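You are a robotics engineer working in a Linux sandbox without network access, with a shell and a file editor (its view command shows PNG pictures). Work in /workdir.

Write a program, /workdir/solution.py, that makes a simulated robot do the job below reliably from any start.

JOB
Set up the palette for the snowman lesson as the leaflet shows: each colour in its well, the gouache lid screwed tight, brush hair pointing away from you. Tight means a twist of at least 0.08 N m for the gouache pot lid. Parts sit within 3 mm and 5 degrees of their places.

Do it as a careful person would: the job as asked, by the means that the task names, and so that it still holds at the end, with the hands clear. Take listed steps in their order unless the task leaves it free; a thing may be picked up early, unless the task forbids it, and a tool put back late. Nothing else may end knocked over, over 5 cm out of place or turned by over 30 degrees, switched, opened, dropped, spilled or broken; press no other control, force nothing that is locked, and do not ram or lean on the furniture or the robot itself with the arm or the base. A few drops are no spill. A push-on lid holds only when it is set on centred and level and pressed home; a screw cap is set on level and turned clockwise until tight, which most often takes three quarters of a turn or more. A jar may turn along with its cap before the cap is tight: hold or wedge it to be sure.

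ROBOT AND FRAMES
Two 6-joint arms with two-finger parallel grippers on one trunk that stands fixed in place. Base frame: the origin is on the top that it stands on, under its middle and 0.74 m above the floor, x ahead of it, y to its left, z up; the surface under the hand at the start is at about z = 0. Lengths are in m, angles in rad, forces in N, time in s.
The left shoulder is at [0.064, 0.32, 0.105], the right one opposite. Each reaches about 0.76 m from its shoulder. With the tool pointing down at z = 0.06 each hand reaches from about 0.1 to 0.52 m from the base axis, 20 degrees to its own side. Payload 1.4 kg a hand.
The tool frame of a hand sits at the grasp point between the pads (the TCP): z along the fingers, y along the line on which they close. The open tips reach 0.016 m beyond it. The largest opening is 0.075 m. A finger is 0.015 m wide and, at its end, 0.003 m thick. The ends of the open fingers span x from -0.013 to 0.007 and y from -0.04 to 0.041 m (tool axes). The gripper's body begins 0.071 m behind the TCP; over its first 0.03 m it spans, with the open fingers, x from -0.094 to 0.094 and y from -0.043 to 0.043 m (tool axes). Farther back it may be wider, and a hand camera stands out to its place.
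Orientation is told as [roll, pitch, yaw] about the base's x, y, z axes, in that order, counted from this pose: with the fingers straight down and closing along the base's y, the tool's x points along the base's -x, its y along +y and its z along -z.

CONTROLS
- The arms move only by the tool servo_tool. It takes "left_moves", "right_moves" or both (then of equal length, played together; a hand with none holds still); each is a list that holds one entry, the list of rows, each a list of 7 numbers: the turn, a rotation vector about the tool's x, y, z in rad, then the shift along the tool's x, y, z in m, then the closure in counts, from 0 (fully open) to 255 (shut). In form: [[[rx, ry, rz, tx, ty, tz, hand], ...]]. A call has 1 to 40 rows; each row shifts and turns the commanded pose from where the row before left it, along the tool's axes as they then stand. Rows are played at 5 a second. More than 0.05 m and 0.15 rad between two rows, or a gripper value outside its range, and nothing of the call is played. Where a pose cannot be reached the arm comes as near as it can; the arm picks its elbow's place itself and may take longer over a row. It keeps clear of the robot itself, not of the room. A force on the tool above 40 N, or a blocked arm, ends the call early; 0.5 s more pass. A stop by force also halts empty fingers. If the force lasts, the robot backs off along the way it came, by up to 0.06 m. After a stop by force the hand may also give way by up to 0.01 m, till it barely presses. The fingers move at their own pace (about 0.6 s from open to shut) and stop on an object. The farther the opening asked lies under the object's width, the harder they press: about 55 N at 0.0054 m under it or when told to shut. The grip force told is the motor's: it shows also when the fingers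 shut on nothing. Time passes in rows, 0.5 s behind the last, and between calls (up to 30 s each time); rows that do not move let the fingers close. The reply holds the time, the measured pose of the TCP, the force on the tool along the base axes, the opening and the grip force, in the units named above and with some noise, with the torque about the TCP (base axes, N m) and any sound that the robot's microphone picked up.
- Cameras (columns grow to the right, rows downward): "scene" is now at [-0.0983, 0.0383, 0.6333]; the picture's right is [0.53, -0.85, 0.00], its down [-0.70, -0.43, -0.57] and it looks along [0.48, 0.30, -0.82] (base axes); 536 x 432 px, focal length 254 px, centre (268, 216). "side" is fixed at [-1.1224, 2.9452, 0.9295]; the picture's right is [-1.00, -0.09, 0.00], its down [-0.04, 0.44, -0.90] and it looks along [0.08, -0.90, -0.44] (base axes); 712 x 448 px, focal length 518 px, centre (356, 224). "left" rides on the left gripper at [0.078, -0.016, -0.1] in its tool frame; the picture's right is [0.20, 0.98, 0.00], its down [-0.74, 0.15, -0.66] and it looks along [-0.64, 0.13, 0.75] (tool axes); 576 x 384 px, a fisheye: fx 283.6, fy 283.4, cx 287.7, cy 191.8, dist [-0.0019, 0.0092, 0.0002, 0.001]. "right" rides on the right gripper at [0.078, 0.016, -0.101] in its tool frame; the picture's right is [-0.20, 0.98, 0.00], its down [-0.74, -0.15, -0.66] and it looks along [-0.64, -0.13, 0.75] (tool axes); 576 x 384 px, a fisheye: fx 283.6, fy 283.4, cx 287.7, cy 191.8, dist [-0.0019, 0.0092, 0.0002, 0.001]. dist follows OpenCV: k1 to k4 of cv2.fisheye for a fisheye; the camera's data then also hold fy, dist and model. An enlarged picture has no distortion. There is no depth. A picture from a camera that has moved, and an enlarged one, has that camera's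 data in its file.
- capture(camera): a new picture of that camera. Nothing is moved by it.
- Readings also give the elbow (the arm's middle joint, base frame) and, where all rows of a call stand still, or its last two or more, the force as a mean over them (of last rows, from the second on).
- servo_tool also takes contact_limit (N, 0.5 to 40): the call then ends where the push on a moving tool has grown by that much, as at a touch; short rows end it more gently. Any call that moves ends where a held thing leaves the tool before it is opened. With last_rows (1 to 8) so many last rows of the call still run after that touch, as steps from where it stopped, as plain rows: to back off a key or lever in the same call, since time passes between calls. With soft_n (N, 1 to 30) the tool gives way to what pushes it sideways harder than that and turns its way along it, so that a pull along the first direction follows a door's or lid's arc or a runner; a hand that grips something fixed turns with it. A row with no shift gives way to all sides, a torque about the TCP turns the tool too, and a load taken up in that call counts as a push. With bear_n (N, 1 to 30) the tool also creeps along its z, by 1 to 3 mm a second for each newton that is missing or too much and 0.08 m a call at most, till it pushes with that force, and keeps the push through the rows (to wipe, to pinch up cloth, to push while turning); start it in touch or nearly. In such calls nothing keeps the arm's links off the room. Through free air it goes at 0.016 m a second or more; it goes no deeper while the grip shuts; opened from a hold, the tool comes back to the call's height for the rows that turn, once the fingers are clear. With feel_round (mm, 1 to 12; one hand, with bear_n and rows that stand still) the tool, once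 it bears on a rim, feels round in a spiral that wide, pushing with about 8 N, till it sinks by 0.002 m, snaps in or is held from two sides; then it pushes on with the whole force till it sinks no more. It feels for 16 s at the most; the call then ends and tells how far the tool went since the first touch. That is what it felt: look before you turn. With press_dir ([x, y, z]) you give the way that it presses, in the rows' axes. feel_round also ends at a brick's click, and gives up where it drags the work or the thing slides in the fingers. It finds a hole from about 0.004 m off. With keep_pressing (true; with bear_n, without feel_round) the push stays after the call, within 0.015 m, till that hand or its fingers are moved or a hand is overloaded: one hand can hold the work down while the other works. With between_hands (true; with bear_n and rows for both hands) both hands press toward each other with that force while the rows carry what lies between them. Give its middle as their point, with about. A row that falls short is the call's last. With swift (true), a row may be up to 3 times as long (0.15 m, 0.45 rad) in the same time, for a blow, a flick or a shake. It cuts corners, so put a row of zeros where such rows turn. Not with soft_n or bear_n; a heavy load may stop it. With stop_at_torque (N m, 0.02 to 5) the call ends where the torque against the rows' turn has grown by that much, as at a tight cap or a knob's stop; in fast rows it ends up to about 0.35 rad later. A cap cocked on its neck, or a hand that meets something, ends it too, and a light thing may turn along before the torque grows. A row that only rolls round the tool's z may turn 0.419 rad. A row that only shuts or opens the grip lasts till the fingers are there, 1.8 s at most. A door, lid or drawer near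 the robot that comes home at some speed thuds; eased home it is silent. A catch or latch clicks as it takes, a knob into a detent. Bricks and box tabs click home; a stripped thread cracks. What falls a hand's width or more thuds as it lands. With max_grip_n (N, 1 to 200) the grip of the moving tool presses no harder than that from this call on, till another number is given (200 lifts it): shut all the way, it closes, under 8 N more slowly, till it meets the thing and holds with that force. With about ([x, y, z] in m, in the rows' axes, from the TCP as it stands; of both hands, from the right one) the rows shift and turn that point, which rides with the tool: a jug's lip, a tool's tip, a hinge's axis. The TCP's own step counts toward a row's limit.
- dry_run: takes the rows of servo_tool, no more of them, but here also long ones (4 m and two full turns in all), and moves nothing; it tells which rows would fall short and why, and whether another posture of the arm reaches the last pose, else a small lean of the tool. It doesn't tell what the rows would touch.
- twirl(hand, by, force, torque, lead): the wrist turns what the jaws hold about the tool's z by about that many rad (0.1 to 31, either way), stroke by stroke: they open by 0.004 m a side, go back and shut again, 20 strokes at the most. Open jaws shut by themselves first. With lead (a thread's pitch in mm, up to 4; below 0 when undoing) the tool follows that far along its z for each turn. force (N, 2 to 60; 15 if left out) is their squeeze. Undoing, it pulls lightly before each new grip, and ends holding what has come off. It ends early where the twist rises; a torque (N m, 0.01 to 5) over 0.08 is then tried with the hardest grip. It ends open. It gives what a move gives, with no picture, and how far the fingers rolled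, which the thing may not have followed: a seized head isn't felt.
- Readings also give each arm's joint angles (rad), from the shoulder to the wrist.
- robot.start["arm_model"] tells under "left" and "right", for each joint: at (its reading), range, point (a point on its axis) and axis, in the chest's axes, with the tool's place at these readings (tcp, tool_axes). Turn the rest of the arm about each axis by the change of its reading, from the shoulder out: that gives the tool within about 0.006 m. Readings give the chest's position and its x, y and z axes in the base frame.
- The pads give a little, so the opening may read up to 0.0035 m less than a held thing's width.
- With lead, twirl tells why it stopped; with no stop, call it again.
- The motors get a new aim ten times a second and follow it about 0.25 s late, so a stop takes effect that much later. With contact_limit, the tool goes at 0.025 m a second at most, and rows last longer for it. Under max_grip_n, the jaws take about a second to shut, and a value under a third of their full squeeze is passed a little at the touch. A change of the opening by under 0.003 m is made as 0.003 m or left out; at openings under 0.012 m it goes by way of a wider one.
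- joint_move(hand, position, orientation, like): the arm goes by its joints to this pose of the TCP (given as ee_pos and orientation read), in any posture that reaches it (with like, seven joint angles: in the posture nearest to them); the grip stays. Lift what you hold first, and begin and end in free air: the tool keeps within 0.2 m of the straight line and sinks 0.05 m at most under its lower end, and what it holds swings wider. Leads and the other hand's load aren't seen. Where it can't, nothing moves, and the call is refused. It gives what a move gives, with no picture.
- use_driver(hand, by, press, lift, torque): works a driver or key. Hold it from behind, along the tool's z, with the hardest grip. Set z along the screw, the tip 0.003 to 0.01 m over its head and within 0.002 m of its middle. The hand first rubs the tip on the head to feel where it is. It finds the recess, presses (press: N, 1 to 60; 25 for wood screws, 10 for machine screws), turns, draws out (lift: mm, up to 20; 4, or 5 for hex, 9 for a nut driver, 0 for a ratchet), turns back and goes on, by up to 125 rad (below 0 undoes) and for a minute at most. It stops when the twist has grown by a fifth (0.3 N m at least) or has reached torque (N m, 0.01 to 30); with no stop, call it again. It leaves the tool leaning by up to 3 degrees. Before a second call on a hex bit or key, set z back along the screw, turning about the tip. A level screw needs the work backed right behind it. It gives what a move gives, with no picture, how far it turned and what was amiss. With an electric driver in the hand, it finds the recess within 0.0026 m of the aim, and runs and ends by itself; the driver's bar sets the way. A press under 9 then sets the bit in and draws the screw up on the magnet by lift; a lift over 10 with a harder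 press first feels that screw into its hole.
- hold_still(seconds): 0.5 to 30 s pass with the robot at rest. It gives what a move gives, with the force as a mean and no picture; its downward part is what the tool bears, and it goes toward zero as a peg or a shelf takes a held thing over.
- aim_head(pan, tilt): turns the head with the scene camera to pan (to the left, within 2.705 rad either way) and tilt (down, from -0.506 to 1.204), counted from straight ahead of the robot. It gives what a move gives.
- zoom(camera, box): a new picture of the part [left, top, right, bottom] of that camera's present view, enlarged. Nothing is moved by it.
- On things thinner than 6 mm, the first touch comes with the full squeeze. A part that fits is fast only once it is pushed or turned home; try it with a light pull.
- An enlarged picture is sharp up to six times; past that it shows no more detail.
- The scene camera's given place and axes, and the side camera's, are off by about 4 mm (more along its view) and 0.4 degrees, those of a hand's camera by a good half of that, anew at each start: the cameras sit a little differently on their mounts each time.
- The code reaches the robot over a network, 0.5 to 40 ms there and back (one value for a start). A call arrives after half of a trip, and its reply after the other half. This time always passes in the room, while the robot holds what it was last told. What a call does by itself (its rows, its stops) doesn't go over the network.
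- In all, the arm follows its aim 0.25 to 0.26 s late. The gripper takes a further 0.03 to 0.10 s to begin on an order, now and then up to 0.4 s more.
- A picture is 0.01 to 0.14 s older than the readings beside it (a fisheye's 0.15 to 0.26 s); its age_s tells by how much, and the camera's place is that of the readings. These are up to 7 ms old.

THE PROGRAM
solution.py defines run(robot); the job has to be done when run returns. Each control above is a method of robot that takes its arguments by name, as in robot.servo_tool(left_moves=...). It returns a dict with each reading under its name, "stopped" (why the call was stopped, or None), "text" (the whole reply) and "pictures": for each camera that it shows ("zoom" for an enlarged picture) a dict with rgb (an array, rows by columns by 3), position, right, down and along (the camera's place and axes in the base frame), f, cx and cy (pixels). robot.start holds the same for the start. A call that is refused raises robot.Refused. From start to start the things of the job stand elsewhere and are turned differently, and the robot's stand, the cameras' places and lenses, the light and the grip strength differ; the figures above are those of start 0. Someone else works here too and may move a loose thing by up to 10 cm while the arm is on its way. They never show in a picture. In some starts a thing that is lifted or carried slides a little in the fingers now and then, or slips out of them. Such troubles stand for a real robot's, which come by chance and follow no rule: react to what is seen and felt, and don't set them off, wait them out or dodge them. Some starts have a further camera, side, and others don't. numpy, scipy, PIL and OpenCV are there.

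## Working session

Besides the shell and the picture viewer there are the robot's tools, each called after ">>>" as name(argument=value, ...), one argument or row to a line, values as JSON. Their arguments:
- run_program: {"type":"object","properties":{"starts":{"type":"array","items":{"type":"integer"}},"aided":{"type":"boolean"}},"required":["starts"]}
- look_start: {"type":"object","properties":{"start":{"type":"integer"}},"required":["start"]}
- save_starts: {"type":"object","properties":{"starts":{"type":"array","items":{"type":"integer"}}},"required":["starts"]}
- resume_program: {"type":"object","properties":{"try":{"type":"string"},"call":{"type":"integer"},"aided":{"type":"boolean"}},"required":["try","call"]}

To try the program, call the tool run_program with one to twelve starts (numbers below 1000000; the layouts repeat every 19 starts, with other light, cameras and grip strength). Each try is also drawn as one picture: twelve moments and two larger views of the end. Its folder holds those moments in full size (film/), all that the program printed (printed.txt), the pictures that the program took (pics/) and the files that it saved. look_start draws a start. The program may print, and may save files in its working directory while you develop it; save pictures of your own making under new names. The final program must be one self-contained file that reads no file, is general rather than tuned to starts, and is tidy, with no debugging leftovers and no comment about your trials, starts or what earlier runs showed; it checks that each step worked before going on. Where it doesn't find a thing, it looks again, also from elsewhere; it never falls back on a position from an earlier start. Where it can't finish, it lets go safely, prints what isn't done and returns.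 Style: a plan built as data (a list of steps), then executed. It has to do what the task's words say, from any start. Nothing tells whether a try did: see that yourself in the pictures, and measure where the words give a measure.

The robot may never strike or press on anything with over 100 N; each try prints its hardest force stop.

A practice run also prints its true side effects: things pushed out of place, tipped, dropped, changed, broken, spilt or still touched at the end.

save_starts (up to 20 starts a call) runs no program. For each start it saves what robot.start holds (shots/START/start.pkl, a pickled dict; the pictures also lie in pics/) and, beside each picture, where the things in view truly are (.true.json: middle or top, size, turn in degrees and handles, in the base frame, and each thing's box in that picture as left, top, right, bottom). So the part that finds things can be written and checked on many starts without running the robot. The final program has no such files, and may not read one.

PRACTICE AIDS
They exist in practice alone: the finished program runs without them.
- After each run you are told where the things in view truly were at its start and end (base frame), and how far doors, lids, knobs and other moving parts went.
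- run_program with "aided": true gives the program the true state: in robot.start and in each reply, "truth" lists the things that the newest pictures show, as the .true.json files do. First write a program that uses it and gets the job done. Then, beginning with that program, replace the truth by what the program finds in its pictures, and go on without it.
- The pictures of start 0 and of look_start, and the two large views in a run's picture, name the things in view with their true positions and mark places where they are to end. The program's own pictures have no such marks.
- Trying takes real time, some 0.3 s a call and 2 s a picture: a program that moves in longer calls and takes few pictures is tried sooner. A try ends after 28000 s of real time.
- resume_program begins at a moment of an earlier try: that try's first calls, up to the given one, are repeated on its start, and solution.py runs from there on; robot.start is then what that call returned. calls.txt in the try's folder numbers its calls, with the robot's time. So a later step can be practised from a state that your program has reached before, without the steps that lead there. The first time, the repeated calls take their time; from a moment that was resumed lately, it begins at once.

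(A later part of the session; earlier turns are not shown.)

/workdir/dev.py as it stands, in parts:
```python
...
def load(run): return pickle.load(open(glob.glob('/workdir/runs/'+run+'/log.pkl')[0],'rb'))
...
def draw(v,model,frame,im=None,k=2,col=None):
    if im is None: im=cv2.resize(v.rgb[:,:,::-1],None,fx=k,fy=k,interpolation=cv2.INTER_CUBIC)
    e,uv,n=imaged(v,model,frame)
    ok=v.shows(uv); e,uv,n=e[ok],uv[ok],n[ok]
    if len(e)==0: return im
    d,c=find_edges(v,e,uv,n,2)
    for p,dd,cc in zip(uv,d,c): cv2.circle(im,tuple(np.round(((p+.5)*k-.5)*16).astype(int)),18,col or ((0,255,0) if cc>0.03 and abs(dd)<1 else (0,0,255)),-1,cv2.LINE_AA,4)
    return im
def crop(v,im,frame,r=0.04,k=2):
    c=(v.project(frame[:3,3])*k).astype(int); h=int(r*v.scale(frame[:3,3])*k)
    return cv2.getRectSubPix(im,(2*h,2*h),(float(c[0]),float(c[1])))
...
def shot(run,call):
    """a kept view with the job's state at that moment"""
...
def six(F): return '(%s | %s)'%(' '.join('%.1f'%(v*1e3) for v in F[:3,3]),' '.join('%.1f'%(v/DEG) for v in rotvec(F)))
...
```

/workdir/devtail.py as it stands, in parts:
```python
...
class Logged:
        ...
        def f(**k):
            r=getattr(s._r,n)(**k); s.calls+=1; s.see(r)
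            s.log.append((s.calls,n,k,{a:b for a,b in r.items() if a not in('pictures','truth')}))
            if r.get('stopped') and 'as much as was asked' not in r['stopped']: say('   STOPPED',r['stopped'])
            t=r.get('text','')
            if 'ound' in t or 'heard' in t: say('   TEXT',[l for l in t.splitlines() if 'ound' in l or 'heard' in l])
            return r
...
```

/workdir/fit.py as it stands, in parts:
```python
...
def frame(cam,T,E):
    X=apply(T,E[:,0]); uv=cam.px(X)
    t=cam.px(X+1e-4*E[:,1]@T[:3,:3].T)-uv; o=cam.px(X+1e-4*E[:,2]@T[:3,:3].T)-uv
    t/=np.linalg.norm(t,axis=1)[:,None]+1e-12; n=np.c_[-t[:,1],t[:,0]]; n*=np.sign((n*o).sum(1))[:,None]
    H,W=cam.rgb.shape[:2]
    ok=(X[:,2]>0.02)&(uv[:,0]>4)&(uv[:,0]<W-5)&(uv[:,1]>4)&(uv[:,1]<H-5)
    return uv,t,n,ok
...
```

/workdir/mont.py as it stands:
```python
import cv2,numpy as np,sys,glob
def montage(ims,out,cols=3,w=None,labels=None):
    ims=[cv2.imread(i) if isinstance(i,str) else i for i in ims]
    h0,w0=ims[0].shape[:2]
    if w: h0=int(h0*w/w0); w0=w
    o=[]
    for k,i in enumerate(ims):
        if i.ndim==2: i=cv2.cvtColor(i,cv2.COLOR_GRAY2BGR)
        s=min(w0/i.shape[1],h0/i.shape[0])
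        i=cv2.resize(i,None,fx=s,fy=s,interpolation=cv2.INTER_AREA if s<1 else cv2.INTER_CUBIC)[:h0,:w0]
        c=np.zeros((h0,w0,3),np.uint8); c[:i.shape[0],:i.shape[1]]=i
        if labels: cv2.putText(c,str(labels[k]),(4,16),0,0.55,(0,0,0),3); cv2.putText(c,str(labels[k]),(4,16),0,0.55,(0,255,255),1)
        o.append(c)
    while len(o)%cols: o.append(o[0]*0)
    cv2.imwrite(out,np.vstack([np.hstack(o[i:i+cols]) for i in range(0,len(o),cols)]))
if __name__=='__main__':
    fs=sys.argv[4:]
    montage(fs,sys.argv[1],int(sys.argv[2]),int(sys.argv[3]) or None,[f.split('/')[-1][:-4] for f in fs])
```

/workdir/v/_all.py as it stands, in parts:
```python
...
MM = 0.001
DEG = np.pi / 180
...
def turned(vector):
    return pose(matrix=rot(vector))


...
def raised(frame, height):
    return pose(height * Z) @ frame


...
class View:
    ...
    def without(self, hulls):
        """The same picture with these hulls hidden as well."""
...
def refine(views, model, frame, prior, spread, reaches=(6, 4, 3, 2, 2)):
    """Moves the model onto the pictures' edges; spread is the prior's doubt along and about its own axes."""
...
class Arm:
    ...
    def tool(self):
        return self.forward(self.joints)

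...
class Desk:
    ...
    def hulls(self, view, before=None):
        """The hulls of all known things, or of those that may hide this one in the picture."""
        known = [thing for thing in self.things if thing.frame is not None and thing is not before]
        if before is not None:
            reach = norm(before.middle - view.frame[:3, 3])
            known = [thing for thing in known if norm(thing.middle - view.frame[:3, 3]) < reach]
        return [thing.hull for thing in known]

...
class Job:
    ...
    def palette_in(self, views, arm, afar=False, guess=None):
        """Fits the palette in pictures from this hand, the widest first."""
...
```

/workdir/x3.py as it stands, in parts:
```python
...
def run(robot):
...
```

```bash
cd /workdir && cat devtail.py x3.py dev.py build.py ed.py tr.sh
```

```text
# ======== development only
import pickle,time,traceback,sys,os
np.set_printoptions(suppress=True,linewidth=200)
class Dev:
    robot=None; job=None; fits=[]; t0=time.time(); lines=open('trace.txt','w'); shots=0
def say(*a):
    print('[%d %.0fs %.0f]'%(Dev.robot.calls,Dev.robot.clock,time.time()-Dev.t0),*a,file=Dev.lines,flush=True)
class Logged:
    def __init__(s,robot,calls=0):
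        s._r=robot; s.start=robot.start; s.Refused=robot.Refused; s.calls=calls; s.clock=0; s.truth={}; s.log=[]; s.see(robot.start)
    def see(s,r):
        s.clock=r.get('clock',s.clock)
        for x in r.get('truth') or []: s.truth[x['name']]=x
    def __getattr__(s,n):
        def f(**k):
            r=getattr(s._r,n)(**k); s.calls+=1; s.see(r)
            s.log.append((s.calls,n,k,{a:b for a,b in r.items() if a not in('pictures','truth')}))
            if r.get('stopped') and 'as much as was asked' not in r['stopped']: say('   STOPPED',r['stopped'])
            t=r.get('text','')
            if 'ound' in t or 'heard' in t: say('   TEXT',[l for l in t.splitlines() if 'ound' in l or 'heard' in l])
            return r
        return f
def six(F): return '(%s | %s)'%(' '.join('%.1f'%(v*1e3) for v in F[:3,3]),' '.join('%.1f'%(v/DEG) for v in rotvec(F)))
TRUE_NAMES={'wash brush':'teal wash brush','gouache pot':'square gouache pot','dipper':'steel dipper'}
def true_of(thing):
    return Dev.robot.truth.get(TRUE_NAMES.get(thing.name,thing.name.replace(' pan',' paint pan')))
def true_text(thing):
    x=true_of(thing)
    if not x: return ''
    off=round((Dev.job.desk.origin[1,3]-.285)/.05)*.05
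    c=np.array(x.get('centre',x.get('middle',(0,0,0))))-[.35,.285+off,PALETTE_TOP]-middle_of(thing.kind,thing.home)
    return 'TRUE rel home %s yaw %s tilt %s'%((c*1e3).round(1),x.get('yaw'),x.get('tilt'))
def true_err(thing):
    x=true_of(thing)
    if not x: return ''
    off=round((Dev.job.desk.origin[1,3]-.285)/.05)*.05
    return 'ERR %s'%((apply(inv(Dev.job.desk.origin),thing.middle)-(np.array(x['centre'])-[.35,.285+off,PALETTE_TOP]))*1e3).round(1)
_aligned=aligned
def aligned(*a):
    Dev.fit=Dev.last; return _aligned(*a)
def keep(view,tag,**data):
    Dev.shots+=1
    d=dict(view.__dict__); d['image']=None; d['spread']={}; d['rgb']=cv2.imencode('.jpg',view.rgb,[1,97,cv2.IMWRITE_JPEG_SAMPLING_FACTOR,cv2.IMWRITE_JPEG_SAMPLING_FACTOR_444])[1]; d['hidden']=cv2.imencode('.png',view.hidden)[1]
    os.makedirs('views',exist_ok=True)
    pickle.dump(dict(view=d,state=state(Dev.job),truth=dict(Dev.robot.truth),**data),open('views/%04d_%s.pkl'%(Dev.robot.calls,tag),'wb'))
ARM_KEYS='errors sightings closure hold aim reading opening joints mount_error stated_mount white reply'.split()
def state(job):
    return dict(arms=[{**{k:getattr(a,k) for k in ARM_KEYS if k!='reply'},'load':a.load and a.load.name} for a in job.arms],
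        things={n:dict(frame=t.frame,placed=t.placed,refuted=list(t.refuted),missed=list(t.missed)) for n,t in job.things.items()},
        desk=job.desk and (job.desk.origin,job.desk.palette),head_error=job.head_error,white=job.white,calls=Dev.robot.calls)
def restore(job,st):
    for a,d in zip(job.arms,st['arms']): a.__dict__.update(d); a.load=d['load'] and job.things[d['load']]
    for n,d in st['things'].items(): job.things[n].__dict__.update(d)
    job.desk=Desk(st['desk'][0],list(job.things.values()),job.arms); job.desk.palette=st['desk'][1]; job.head_error=st['head_error']; job.white=st['white']
def checkpoint(tag):
    os.makedirs('states',exist_ok=True)
    pickle.dump(state(Dev.job),open('states/%04d.pkl'%Dev.robot.calls,'wb')); say('CHECKPOINT',tag)
def begin(robot,resume=None):
    """resume: (run folder, call)"""
    Dev.robot=R=Logged(robot)
    if resume:
        base=resume[0]
        R.start=pickle.load(open('/workdir/runs/%s/start.pkl'%base,'rb'))
    pickle.dump(dict(R.start),open('start.pkl','wb'))
    Dev.job=job=Job(R)
    if resume:
        restore(job,pickle.load(open('/workdir/runs/%s/states/%04d.pkl'%resume,'rb')))
        R.calls=resume[1]; job.head=View(R.capture(camera='scene')['pictures']['scene'])
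    return job
def finish():
    pickle.dump(Dev.robot.log,open('log.pkl','wb'))
def wrap_method(cls,name,after=None,before=None):
    f=getattr(cls,name)
    def g(s,*a,**k):
        if before: before(s,*a,**k)
        try: r=f(s,*a,**k)
        except Trouble as e:
            if not hasattr(e,'told'): e.told=1; say('TROUBLE in',name,':',e)
            raise
        if after: after(r,s,*a,**k)
        return r
    setattr(cls,name,g)
_refine=refine
def refine(*a,**k):
    f=_refine(*a,**k); Dev.last=f; return f
_best=best_fit
def best_fit(*a):
    f=_best(*a); Dev.last=f; return f
wrap_method(Arm,'look',lambda r,s,*a:keep(r,s.side+('_zoom' if a else '_wide')))
wrap_method(Job,'head_view',lambda r,s,*a:keep(r,'head'))
wrap_method(Arm,'find_fingers',lambda r,s:say('fingers',s.side,r,'%.2f'%Dev.last.score,six(s.mount_error)))
wrap_method(Arm,'learn',lambda r,s,seen,c,p:say('learn',s.side,(s.errors*np.r_[[1/DEG]*6,[1e3]*3]).round(1),'res',six(inv(p)@s.tool@seen)))
wrap_method(Job,'palette_in',lambda r,s,*a,**k:say('palette %.2f seen %.2f'%(r.score,r.seen),six(inv(s.desk.palette)@r.frame)))
def _ex_before(s,arm,t): Dev.before=t.frame
wrap_method(Job,'examine',lambda r,s,arm,t:say('examine',t.name,'moved',((t.middle-middle_of(t.kind,Dev.before))*1e3).round(1),'%.1f deg'%(gap(t.frame,Dev.before)[1]/DEG),'tilt %.1f'%(tilt_of(t.frame)/DEG),'z %.1f'%(t.frame[2,3]*1e3),'score %.2f'%Dev.fit.score,true_err(t)),_ex_before)
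def _il_before(s,arm): Dev.before=arm.hold
wrap_method(Job,'inspect_load',lambda r,s,arm:say('load %.2f/%.2f'%(Dev.last.score,Dev.last.seen),'change (tool axes)',((arm.hold[:3,3]-Dev.before[:3,3])*1e3).round(1),(rotvec(arm.hold@inv(Dev.before))/DEG).round(1),'y %.1f'%(apply(arm.hold,arm.load.kind.pinch)[1]*1e3),'w %.1f'%(arm.opening*1e3),true_text(arm.load)),_il_before)
def _slide(r,s,*frames,**k):
    frame=frames[-1]
    if k.get('speed',.5)>.3: return
    e=s.tool@inv(frame); say('   miss',((s.tool[:3,3]-frame[:3,3])*1e3).round(1),(rotvec(e)/DEG).round(1),'F',s.reply[s.side+'_contact_force'],'STOP' if r else '',true_text(s.load) if s.load else '')
wrap_method(Arm,'slide',_slide)
def _tr(r,s,*a):
    sl=lambda x:np.arccos(-x.tool[2,2])/DEG
    say('plan',s.thing.name,r and '%s cost %.1f slant %.0f/%.0f open %.0f home %s skew %.0f to %s'%(r.arm.side,r.cost,sl(r.pick),sl(r.put),r.pick.opening*1e3,r.home,gap(r.pick.tool,r.pick.frame@r.grip)[1]/DEG,six(r.put.frame)))
wrap_method(Planner,'next_transfer',_tr)
wrap_method(Job,'pick',lambda _,s,t,r:say('picked',t.name,'w %.1f'%(r.arm.opening*1e3),r.arm.reply[r.arm.side+'_gripper_force']))
wrap_method(Job,'confirm',lambda r,s,arm,t:say('CONFIRMED',t.name,'%.2f'%Dev.last.score,six(inv(s.desk.palette@t.home)@aligned(t.kind,t.frame,s.desk.palette@t.home)),true_text(t)))
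wrap_method(Job,'sweep_for_missing',lambda r,s,*a:say('swept; missing',[t.name for t in s.desk.things if t.frame is None],'tilted',[(t.name,round(tilt_of(t.frame)/DEG)) for t in s.desk.lying() if tilt_of(t.frame)>.15]))
wrap_method(Job,'check_palette',lambda r,s:say('head palette %.2f'%Dev.last.score,six(s.desk.palette)))
for _n in('travel','rest','insert','line_up','release','calibrate','place','advance','take_aim','carry','find'): wrap_method(Job,_n)
def tour(job,points):
    for arm in job.arms:
        for point in points:
            P=apply(job.desk.palette,point); sight=(P-arm.chain.base)*[1,1,0]
            if norm(sight)>.5: continue
            job.employ(arm)
            for spin,lean,h in((-1.0,0,.085),(0,.1,.08),(1.0,0,.085),(0,.45,.09)):
                turn=rot((np.arctan2(sight[1],sight[0])+spin)*Z)@rot(-lean*Y)@FINGERS_DOWN
                tool=pose(P*[1,1,0]+h*Z-.02*turn[:,2]*[1,1,0],turn)
                if job.has_room(arm,tool):
                    job.travel(arm,tool); say('TOUR',point); arm.look(); arm.look(P,.075)
def run(robot):
    job=begin(robot)
    try:
        job.orient(); job.survey(); checkpoint('survey')
        for n in ['leaf green pan','black pan','mixing dish','gouache pot','dipper','tour','wash brush','round brush','lid']:
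            if n=='tour': tour(job,[(.072,.085,.005),(-.06,-.13,.01),(.05,-.157,.02)]); continue
            try: job.place(n)
            except Trouble as e: say('FAILED',e)
            checkpoint(n)
    except Exception: say(traceback.format_exc())
    finish()
import sys,glob,pickle,importlib
def source(upto='z'):
    return ''.join(open(f).read() for f in sorted(glob.glob('/workdir/src/*.py')) if f.split('/')[-1][0]<=upto)
open('/workdir/v/_all.py','w').write(source())
sys.path.insert(0,'/workdir/v')
from _all import *
from mont import montage
np.set_printoptions(suppress=True,linewidth=200)
def load(run): return pickle.load(open(glob.glob('/workdir/runs/'+run+'/log.pkl')[0],'rb'))
def views(log):
    out=[];last=None
    for n,k,r in log:
        if 'left_ee_pos' in r: last=r
        if n in('zoom','capture'):
            c=View(list(r['pictures'].values())[0]); c.name=k['camera']; c.kind=n; c.reading=last; out.append(c)
    return out
def draw(v,model,frame,im=None,k=2,col=None):
    if im is None: im=cv2.resize(v.rgb[:,:,::-1],None,fx=k,fy=k,interpolation=cv2.INTER_CUBIC)
    e,uv,n=imaged(v,model,frame)
    ok=v.shows(uv); e,uv,n=e[ok],uv[ok],n[ok]
    if len(e)==0: return im
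    d,c=find_edges(v,e,uv,n,2)
    for p,dd,cc in zip(uv,d,c): cv2.circle(im,tuple(np.round(((p+.5)*k-.5)*16).astype(int)),18,col or ((0,255,0) if cc>0.03 and abs(dd)<1 else (0,0,255)),-1,cv2.LINE_AA,4)
    return im
def crop(v,im,frame,r=0.04,k=2):
    c=(v.project(frame[:3,3])*k).astype(int); h=int(r*v.scale(frame[:3,3])*k)
    return cv2.getRectSubPix(im,(2*h,2*h),(float(c[0]),float(c[1])))
def plane(v,frame,a,b,ra,rb,res=0.0001,gain=1):
    """rectify the plane through frame origin spanned by a (right), b (up); 5 mm grid"""
    A,B=np.meshgrid(np.arange(ra[0],ra[1],res),np.arange(rb[1],rb[0],-res))
    o=np.clip(sample(v.rgb,v.project(apply(frame,A[...,None]*a+B[...,None]*b)))*float(gain),0,255).astype(np.uint8)[:,:,::-1].copy()
    for x in np.arange(np.ceil(ra[0]*200),ra[1]*200):
        for y in np.arange(np.ceil(rb[0]*200),rb[1]*200):
            cv2.circle(o,(int(round((x/200-ra[0])/res)),int(round((rb[1]-y/200)/res))),3 if x==0 and y==0 else 1,(0,0,255),-1)
    return o
def shot(run,call):
    """a kept view with the job's state at that moment"""
    f=glob.glob('/workdir/runs/%s*/views/%04d_*.pkl'%(run,call))[0]; d=pickle.load(open(f,'rb')); v=View.__new__(View); v.__dict__.update(d['view'])
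    v.rgb=cv2.imdecode(v.rgb,1); v.hidden=cv2.imdecode(v.hidden,0); v.image=cv2.GaussianBlur(v.rgb.astype(np.float32),(0,0),0.7)
    class R: start=pickle.load(open(f.split('/views')[0]+'/start.pkl','rb')); Refused=Exception
    job=Job(R); st=d['state']
    for a,e in zip(job.arms,st['arms']): a.__dict__.update(e); a.load=e['load'] and job.things[e['load']]
    for n,e in st['things'].items(): job.things[n].__dict__.update(e)
    job.desk=Desk(st['desk'][0],list(job.things.values()),job.arms); job.desk.palette=st['desk'][1]; job.white=st['white']; job.truth=d['truth']
    return v,job
def six(F): return '(%s | %s)'%(' '.join('%.1f'%(v*1e3) for v in F[:3,3]),' '.join('%.1f'%(v/DEG) for v in rotvec(F)))
def tinted(v,im):
    m=cv2.resize(v.hidden,im.shape[1::-1],interpolation=cv2.INTER_NEAREST); c,_=cv2.findContours(m,cv2.RETR_LIST,cv2.CHAIN_APPROX_SIMPLE); cv2.drawContours(im,c,-1,(255,128,0),1); return im
"""build.py [dev]: writes solution.py"""
import sys,glob
src=''.join(open(f).read() for f in sorted(glob.glob('/workdir/src/*.py')))
if len(sys.argv)>1: src+='\n\n'+open('/workdir/devtail.py').read()+'\n'+(open(sys.argv[1]).read() if sys.argv[1]!='dev' else '')
open('/workdir/solution.py','w').write(src)
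compile(src,'solution.py','exec'); print(len(src.splitlines()),'lines')
def sub(p,a,b,n=1):
    p='/workdir/src/'+p+'.py' if '.' not in p else '/workdir/'+p; s=open(p).read(); assert a in s,(p,a); open(p,'w').write(s.replace(a,b) if n==0 else s.replace(a,b,n))
def cut(p,a,b,new):
    p='/workdir/src/'+p+'.py' if '.' not in p else '/workdir/'+p; s=open(p).read(); i=s.index(a); j=s.index(b,i) if b else len(s); open(p,'w').write(s[:i]+new+s[j:])
#!/bin/bash
# tr.sh run [pattern]
for d in runs/$1*; do echo "== $d"; awk '{k=substr($0,index($0,"]"))} k!=p1&&k!=p2&&k!=p3{print} {p3=p2;p2=p1;p1=k}' $d/trace.txt | grep -E "${2:-.}" | sed -E 's/TRUE rel home/T/; s/change \(tool axes\)//; s/^\[([0-9]+) [0-9]+s [0-9]+\]/\1/; s/ +/ /g; s/-0\.0 /0 /g; s/\[ /[/g; s/ \]/]/g' | cut -c1-${3:-170}; done
```

```bash
cd /workdir && cat t22.py t23.py; ls runs/013_start4* runs/013_start4*/views | tail -40; tail -30 runs/013_start4*/trace.txt | cut -c1-600
```

```text
from dev import *
import os
out={}
for run,off in(('013_start3',-.4),('013_start4',0),('013_start12',-.5)):
    P=pose((.35,.285+off,PALETTE_TOP))
    for f in sorted(glob.glob('runs/%s/views/*_wide.pkl'%run)):
        c=int(os.path.basename(f)[:4]); v,job=shot(run,c); arm=job.arms['right' in f]
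        g=job.palette_in([v],arm,True)
        if g.score<.75 or g.seen<.18: continue
        true=P@inv(g.frame)@arm.tool
        out.setdefault((run,arm.side),[]).append((arm.joints,arm.reading,true,g.seen,inv(arm.tool)@g.frame,g.covariance))
pickle.dump(out,open('v/sight.pkl','wb'))
for k,L in out.items():
    print(k)
    for j,R,T,seen,*_ in L:
        H=rot(j[0]*Z*(1 if k[1]=="right" else -1))
        print('  J',' '.join('%4.0f'%(a/DEG) for a in j),'| dp base',((T-R)[:3,3]*1e3).round(1),'radial',((T-R)[:3,3]@H*1e3).round(1),'rot radial',(rotvec(T@inv(R))@H/DEG).round(1),'%.2f'%seen)
from dev import *
S=pickle.load(open('v/sight.pkl','rb'))
def models(ch):
    return {
 'joints':(6,lambda j,e:ch.forward(j+e[:6]*DEG)),
 'joints+base':(9,lambda j,e:pose(e[6:9]*MM)@ch.forward(j+e[:6]*DEG)),
 'joints+base6':(11,lambda j,e:twist(np.r_[e[6:9]*MM,e[9:11]*DEG,0])@ch.forward(j+e[:6]*DEG)),
 'joints+tool':(9,lambda j,e:ch.forward(j+e[:6]*DEG)@pose(e[6:9]*MM)),
 'joints+base+tool':(12,lambda j,e:pose(e[6:9]*MM)@ch.forward(j+e[:6]*DEG)@pose(e[9:12]*MM)),
 'joints+gain':(12,lambda j,e:ch.forward(j+e[:6]*DEG+e[6:12]*(j-[0,.3,1.5,1.2,1.57,0])*DEG)),
 'joints+gain1':(7,lambda j,e:ch.forward(j+e[:6]*DEG+e[6]*j*[1,0,0,0,0,0]*DEG)),
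 'joints+base+gain':(15,lambda j,e:pose(e[12:15]*MM)@ch.forward(j+e[:6]*DEG+e[6:12]*(j-[0,.3,1.5,1.2,1.57,0])*DEG)),
 }
for (run,side),L in S.items():
    if len(L)<8: continue
    st=pickle.load(open('runs/%s/start.pkl'%run,'rb')); ch=Chain(st,side); print(run,side,len(L),'start tcp',st[side+'_ee_pos'],'J',st[side+'_joint angles'])
    for name,(n,f) in models(ch).items():
        def res(e): return np.concatenate([untwist(inv(f(j,e))@T)/np.repeat([MM,.3*DEG],3) for j,R,T,*_ in L]+[e*.02])
        r=least_squares(res,np.zeros(n)); m=r.fun[:6*len(L)].reshape(-1,6)
        j0=np.array(st[side+'_joint angles'])[JOINTS]
        print('  %-18s rms %.2f mm %.2f deg'%(name,np.sqrt((m[:,:3]**2).mean()),.3*np.sqrt((m[:,3:]**2).mean())),r.x.round(1),'at start',((f(j0,r.x)-ch.forward(j0))[:3,3]*1e3).round(1))
0113_head.pkl
0114_head.pkl
0115_head.pkl
0116_head.pkl
0117_head.pkl
0118_head.pkl
0119_head.pkl
0120_head.pkl
0121_head.pkl
0122_head.pkl
0124_left_zoom.pkl
0131_left_zoom.pkl
0132_left_wide.pkl
0135_left_zoom.pkl
0142_left_zoom.pkl
0144_left_zoom.pkl
0151_left_zoom.pkl
0152_left_wide.pkl
0155_left_zoom.pkl
0162_left_zoom.pkl
0164_left_wide.pkl
0165_left_zoom.pkl
0167_left_wide.pkl
0168_left_zoom.pkl
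0170_left_wide.pkl
0171_left_zoom.pkl
0173_left_wide.pkl
0174_left_zoom.pkl
0176_left_wide.pkl
0177_left_zoom.pkl
0179_left_wide.pkl
0180_left_zoom.pkl
0182_left_wide.pkl
0183_left_zoom.pkl
0185_left_zoom.pkl
0192_left_zoom.pkl
0193_left_wide.pkl
0196_left_zoom.pkl
0199_left_zoom.pkl
0205_left_zoom.pkl
strokes: 3 {'stopped': None, 'clock': 367.3, 'chest position': [-0.0, 0.0, 0.105], 'chest axes': [[1.0, 0.0, 0.0], [0.0, 1.0, 0.0], [0.0, 0.0, 1.0]], 'head pan, tilt': [0.723, 0.881], 'fingers rolled': 6.301, 'strokes': 3, 'pictures': {}}
[200 367s 615] lid at (3.1 -2.2 4.7 | -1.4 0.6 -0.2)
[201 395s 644]    STOPPED the twist at the wrist rose to the torque asked for
[201 395s 644] clock: 394.8
left_ee_pos: [0.2928, 0.1214, 0.0738]
left_orientation: [-0.017, -0.023, -0.722]
left_contact_force: [-0.1, -1.1, -1.0]
left_mean force: [-0.03, 0.02, -0.13]
left_moment: [-0.01, 0.01, 0.0]
left_width: 0.0522
left_gripper_force: 0.1
left_joint angles: [0.653, 0.246, 0.0, 1.751, 1.124, 1.552, -0.07]
left_elbow: [0.127, 0.249, 0.361]
right_ee_pos: [0.2945, -0.2999, 0.1616]
right_orientation: [0.031, -0.173, -0.047]
right_contact_force: [-1.0, 0.7, -1.1]
right_mean force: [-0.05, 0.01, 0.11]
right_moment: [0.02, -0.02, 0.0]
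right_width: 0.075
right_gripper_force: 0.0
right_joint angles: [-0.023, -0.126, 0.0, 1.784, 1.311, 1.543, 0.024]
right_elbow: [0.047, -0.2999, 0.367]
chest position: [-0.0, 0.0, 0.105]
chest axes: [[1.0, 0.0, 0.0], [0.0, 1.0, 0.0], [0.0, 0.0, 1.0]]
head pan, tilt: [0.723, 0.881]
fingers rolled: 3.159
strokes: 3
stopped: the twist at the wrist rose to the torque asked for {'stopped': 'the twist at the wrist rose to the torque asked for', 'clock': 394.8, 'chest position': [-0.0, 0.0, 0.105], 'chest axes': [[1.0, 0.0, 0.0], [0.0, 1.0, 0.0], [0.0, 0.0, 1.0]], 'head pan, tilt': [0.723, 0.881], 'fingers rolled': 3.159, 'strokes': 3, 'pictures': {}}
[201 395s 644] lid at (0.8 -3.4 5.7 | -1.1 -0.4 46.9)
[205 398s 649] CHECKPOINT lid
```

```bash
cd /workdir && cat > t25.py <<'E'
from dev import *
ims=[]
for run,calls in(('013_start4',(183,185,192,196,199,205)),('013_start12',None)):
    if calls is None: calls=[int(f.split('/')[-1][:4]) for f in sorted(glob.glob('runs/%s/views/*zoom.pkl'%run))][-6:]
    for c in calls:
        v,job=shot(run,c); im=v.rgb[:,:,::-1].copy(); cv2.putText(im,'%s %d'%(run[4:],c),(5,20),0,.6,(0,0,255),2); ims.append(im)
montage(ims,'v/lid1.png',4,480)
E
python t25.py; grep -n -i "lid" runs/013_start4/printed.txt | head; ls runs/013_start4 runs/013_start4/film
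```

```text
runs/013_start4:
calls.txt
film
film.png
log.pkl
pics
printed.txt
solution.py
start.pkl
states
trace.txt
views

runs/013_start4/film:
00_0s.png
01_10s.png
02_93s.png
03_106s.png
04_119s.png
05_174s.png
06_199s.png
07_242s.png
08_270s.png
09_301s.png
10_367s.png
11_398s.png
```

View /workdir/v/lid1.png

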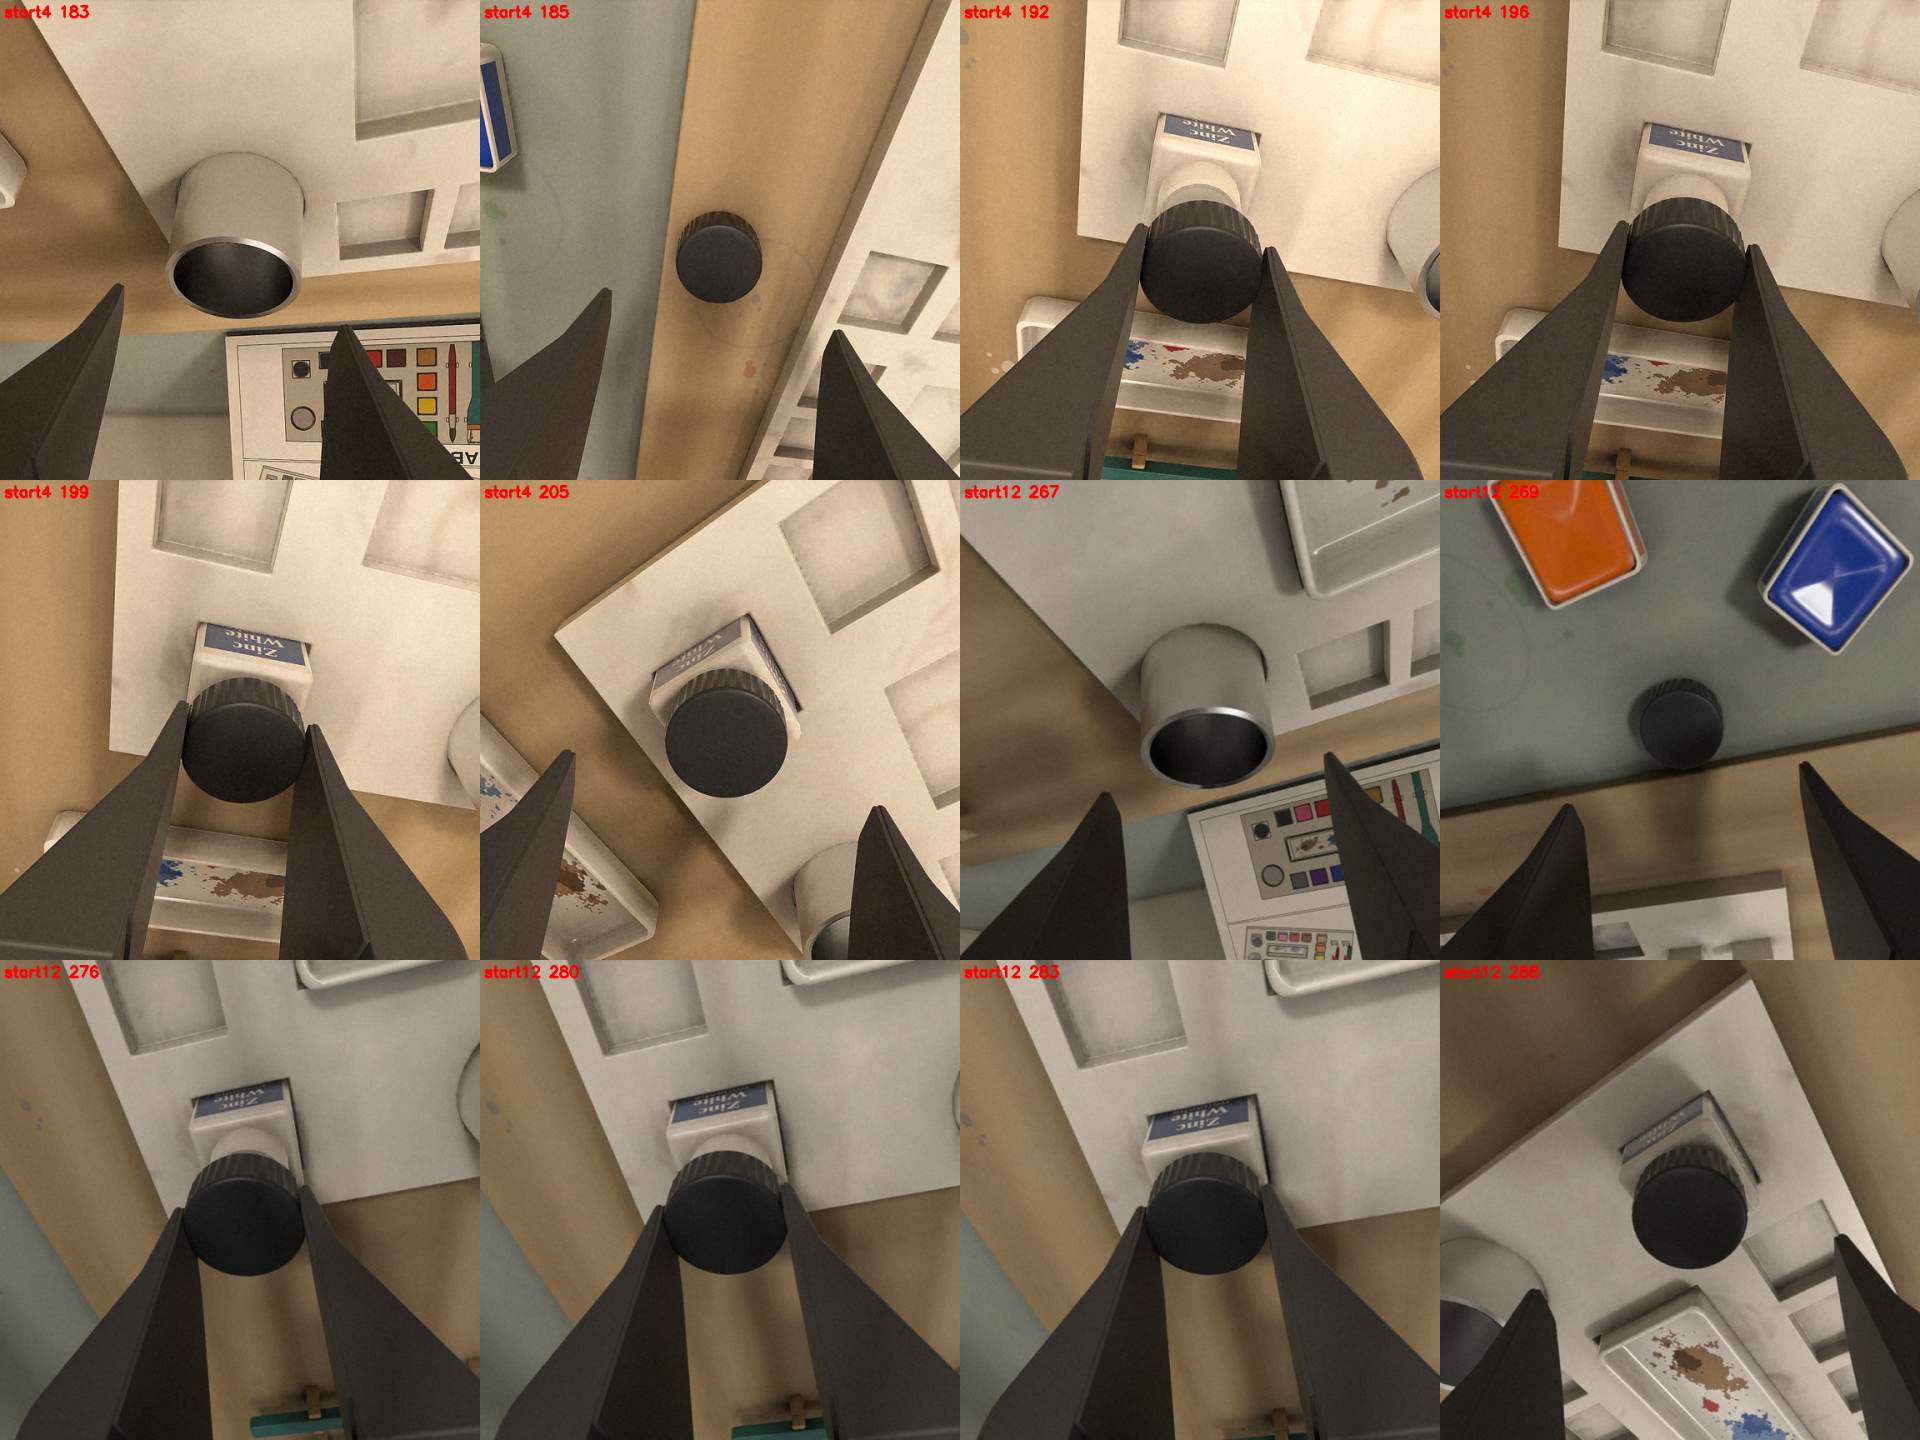

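```bash
cd /workdir && cat > t26.py <<'E'
from dev import *
ims=[]
for run,calls in(('013_start4',(192,196,199,205)),('013_start12',(276,280,283,288))):
    for c in calls:
        v,job=shot(run,c); arm=job.arms[0] if glob.glob('runs/%s/views/%04d_left*'%(run,c)) else job.arms[1]
        lid=job.things['lid']; pot=job.things['gouache pot']
        P=job.palette_in([v],arm); P=refine([v.without(job.desk.hulls(v))],palette_edges,P.frame,P.frame,np.repeat([3*MM,.3*DEG],3),(8,5,3,2,2))
        home=P.frame@pot.home
        out=[]
        for h in (.030,.034,.038,.042):
            g=raised(home,h); f=refine([v],lid_edges,g,g,np.r_[3*MM,3*MM,5*MM,2*DEG,2*DEG,1*DEG],(10,7,5,3,2,2)); out.append(f)
        f=max(out,key=lambda f:f.score)
        print(run,c,'pal %.2f'%P.score,'lid %.2f'%f.score,six(inv(home)@f.frame),'tool',six(inv(home)@arm.tool@turned(np.pi*Y)))
        im=draw(v,lid_edges,f.frame); im=draw(v,pot_edges,home,im); ims.append(crop(v,im,raised(home,.03),.04))
montage(ims,'v/lid2.png',4,480)
E
python t26.py
```

```text
013_start4 192 pal 0.66 lid 0.21 (0.9 -1.8 34.5 | 0.7 0.1 -0.0) tool (1.1 -2.8 79.1 | 0.7 0.9 -90.4)
013_start4 196 pal 0.84 lid 0.30 (-0.2 -0.1 38.0 | 0.8 0.1 0.0) tool (0.0 0.5 72.1 | -0.1 0.6 -90.0)
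013_start4 199 pal 0.83 lid 0.85 (0.0 1.1 40.0 | -1.0 -0.1 -0.0) tool (0.4 2.3 59.2 | 0.4 0.8 -90.1)
013_start4 205 pal 0.86 lid 0.86 (-1.2 -0.5 35.6 | -0.5 0.6 -0.0) tool (1.1 -3.2 87.6 | 0.5 1.0 -43.1)
013_start12 276 pal 0.81 lid 0.27 (0.6 -1.7 42.0 | 0.1 0.1 -0.0) tool (1.3 -0.2 79.7 | -0.2 1.4 -90.1)
013_start12 280 pal 0.92 lid 0.31 (-0.6 -0.6 34.0 | 1.1 -0.7 0.0) tool (-0.1 0.7 70.6 | -0.4 0.1 -89.9)
013_start12 283 pal 0.98 lid 0.84 (-0.2 0.6 40.0 | 1.0 -0.3 -0.0) tool (0.7 0.9 59.3 | -1.5 0.6 -90.0)
013_start12 288 pal 0.92 lid 0.80 (-0.7 -2.0 40.4 | 0.8 -0.3 -0.0) tool (1.0 -1.1 98.9 | 0.7 -0.3 70.1)
```

View /workdir/v/lid2.png

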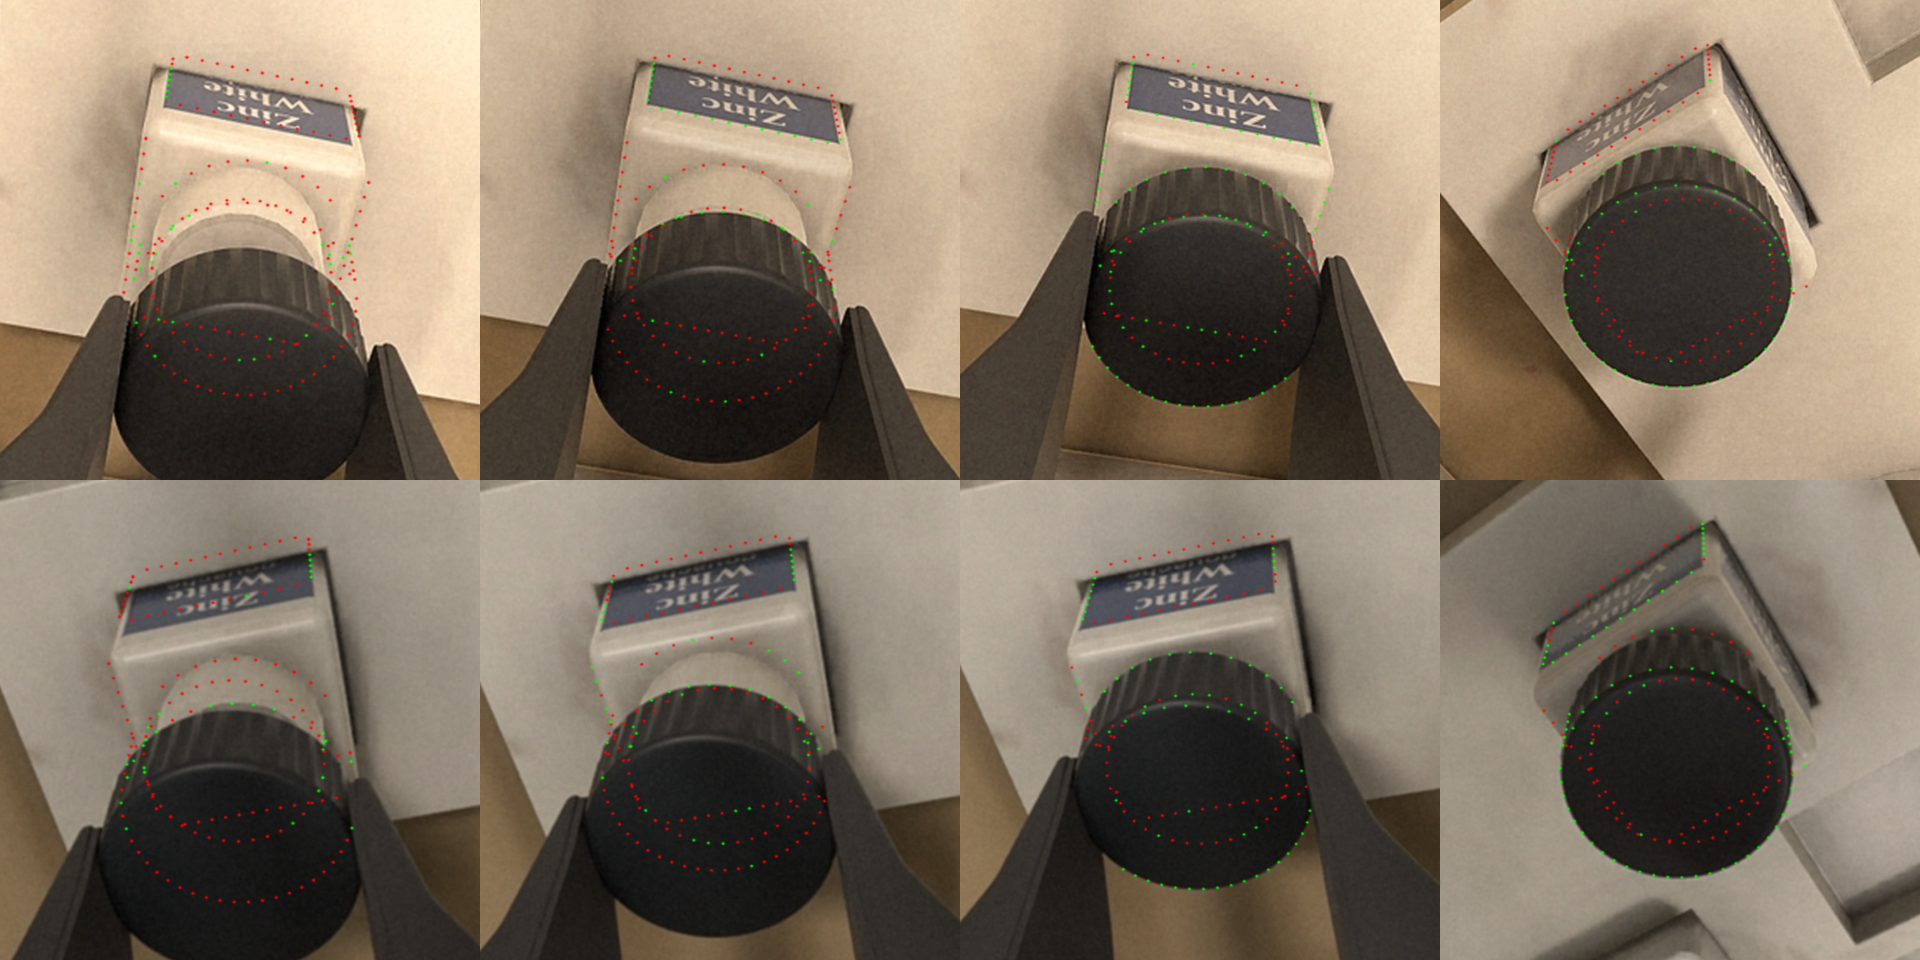

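```bash
cd /workdir && python - <<'E'
import pickle
for run,a in(('013_start12',280),('013_start4',196)):
    L=pickle.load(open('runs/%s/log.pkl'%run,'rb'))
    for c,n,k,r in L:
        if c>=a and 'clock' in r and 'left_ee_pos' in r:
            s='right' if run.endswith('12') else 'left'
            print(c,n,{x:y for x,y in k.items() if 'moves' not in x},r['clock'],r[s+'_ee_pos'],r[s+'_orientation'],r[s+'_contact_force'],r[s+'_moment'],r[s+'_width'],r[s+'_joint angles'][-1],r['stopped'],r.get('fingers rolled'),r.get('strokes'))
E
tail -5 runs/013_start12/calls.txt; cat runs/013_start4/printed.txt | tail -5
```

```text
281 servo_tool {} 418.4 [0.3013, -0.364, 0.0831] [-0.127, 0.056, -1.635] [0.3, 0.4, 1.2] [0.01, 0.01, 0.0] 0.0341 1.203 None None None
282 servo_tool {'contact_limit': 5} 420.4 [0.301, -0.3627, 0.0755] [-0.127, 0.057, -1.635] [0.2, -0.8, -0.5] [0.03, 0.0, -0.01] 0.0341 1.206 stopped in row 8 (right hand): the force on the tool changed by as much as was asked; the commanded pose now lies on the row's line, as far along as the tool got None None
284 twirl {'hand': 'right', 'by': 6.3, 'force': 25, 'torque': 0.14, 'lead': 2.0} 455.6 [0.2932, -0.3707, 0.0821] [0.131, 0.004, 1.164] [0.4, -0.3, 0.2] [-0.01, -0.01, 0.0] 0.0 -1.307 the grip shut on nothing 3.491 2
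285 servo_tool {} 456.5 [0.2923, -0.3698, 0.0821] [0.136, -0.003, 1.162] [0.4, 0.9, 0.5] [0.02, -0.01, 0.0] 0.0389 -1.307 None None None
286 servo_tool {} 457.8 [0.2919, -0.3691, 0.0947] [0.136, -0.003, 1.162] [-1.7, 1.2, -0.6] [-0.03, -0.01, 0.01] 0.0389 -1.306 None None None
287 servo_tool {} 459.1 [0.2937, -0.3705, 0.1121] [0.136, -0.003, 1.159] [-0.2, 0.8, -0.2] [0.01, 0.0, -0.02] 0.075 -1.306 None None None
197 servo_tool {} 336.4 [0.2908, 0.1253, 0.0831] [0.011, -0.023, -1.545] [-0.1, 0.0, 0.3] [0.01, 0.02, 0.03] 0.0341 -0.792 None None None
198 servo_tool {'contact_limit': 5} 338.8 [0.292, 0.126, 0.0738] [0.014, -0.021, -1.543] [-0.1, 0.3, 2.1] [-0.01, -0.03, -0.01] 0.0341 -0.792 stopped in row 9 (left hand): the force on the tool changed by as much as was asked; the commanded pose now lies on the row's line, as far along as the tool got None None
200 twirl {'hand': 'left', 'by': 6.3, 'force': 25, 'torque': 0.14, 'lead': 2.0} 367.3 [0.2954, 0.1232, 0.0729] [-0.002, -0.026, -1.546] [0.6, -1.2, 0.0] [0.0, 0.02, -0.01] 0.0528 -0.805 None 6.301 3
201 twirl {'hand': 'left', 'by': 6.3, 'force': 25, 'torque': 0.14, 'lead': 2.0} 394.8 [0.2928, 0.1214, 0.0738] [-0.017, -0.023, -0.722] [-0.1, -1.1, -1.0] [-0.01, 0.01, 0.0] 0.0522 -0.07 the twist at the wrist rose to the torque asked for 3.159 3
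202 servo_tool {} 395.7 [0.2928, 0.1214, 0.0738] [-0.017, -0.023, -0.722] [-0.8, -0.5, 0.3] [0.01, -0.03, -0.02] 0.0571 -0.07 None None None
203 servo_tool {} 397.1 [0.293, 0.1213, 0.0859] [-0.018, -0.023, -0.724] [0.4, 0.1, -0.9] [0.01, -0.03, -0.04] 0.0571 -0.07 None None None
204 servo_tool {} 398.4 [0.2938, 0.1211, 0.1028] [-0.017, -0.021, -0.724] [0.3, -0.7, -0.2] [0.0, -0.05, -0.01] 0.075 -0.072 None None None
284 455.6 s twirl
285 456.5 s servo_tool
286 457.8 s servo_tool
287 459.1 s servo_tool
288 459.1 s zoom
round brush: no hand gets at the round brush
round brush: no hand gets at the round brush
round brush: no hand gets at the round brush
round brush: no hand gets at the round brush
round brush: no hand gets at the round brush
```

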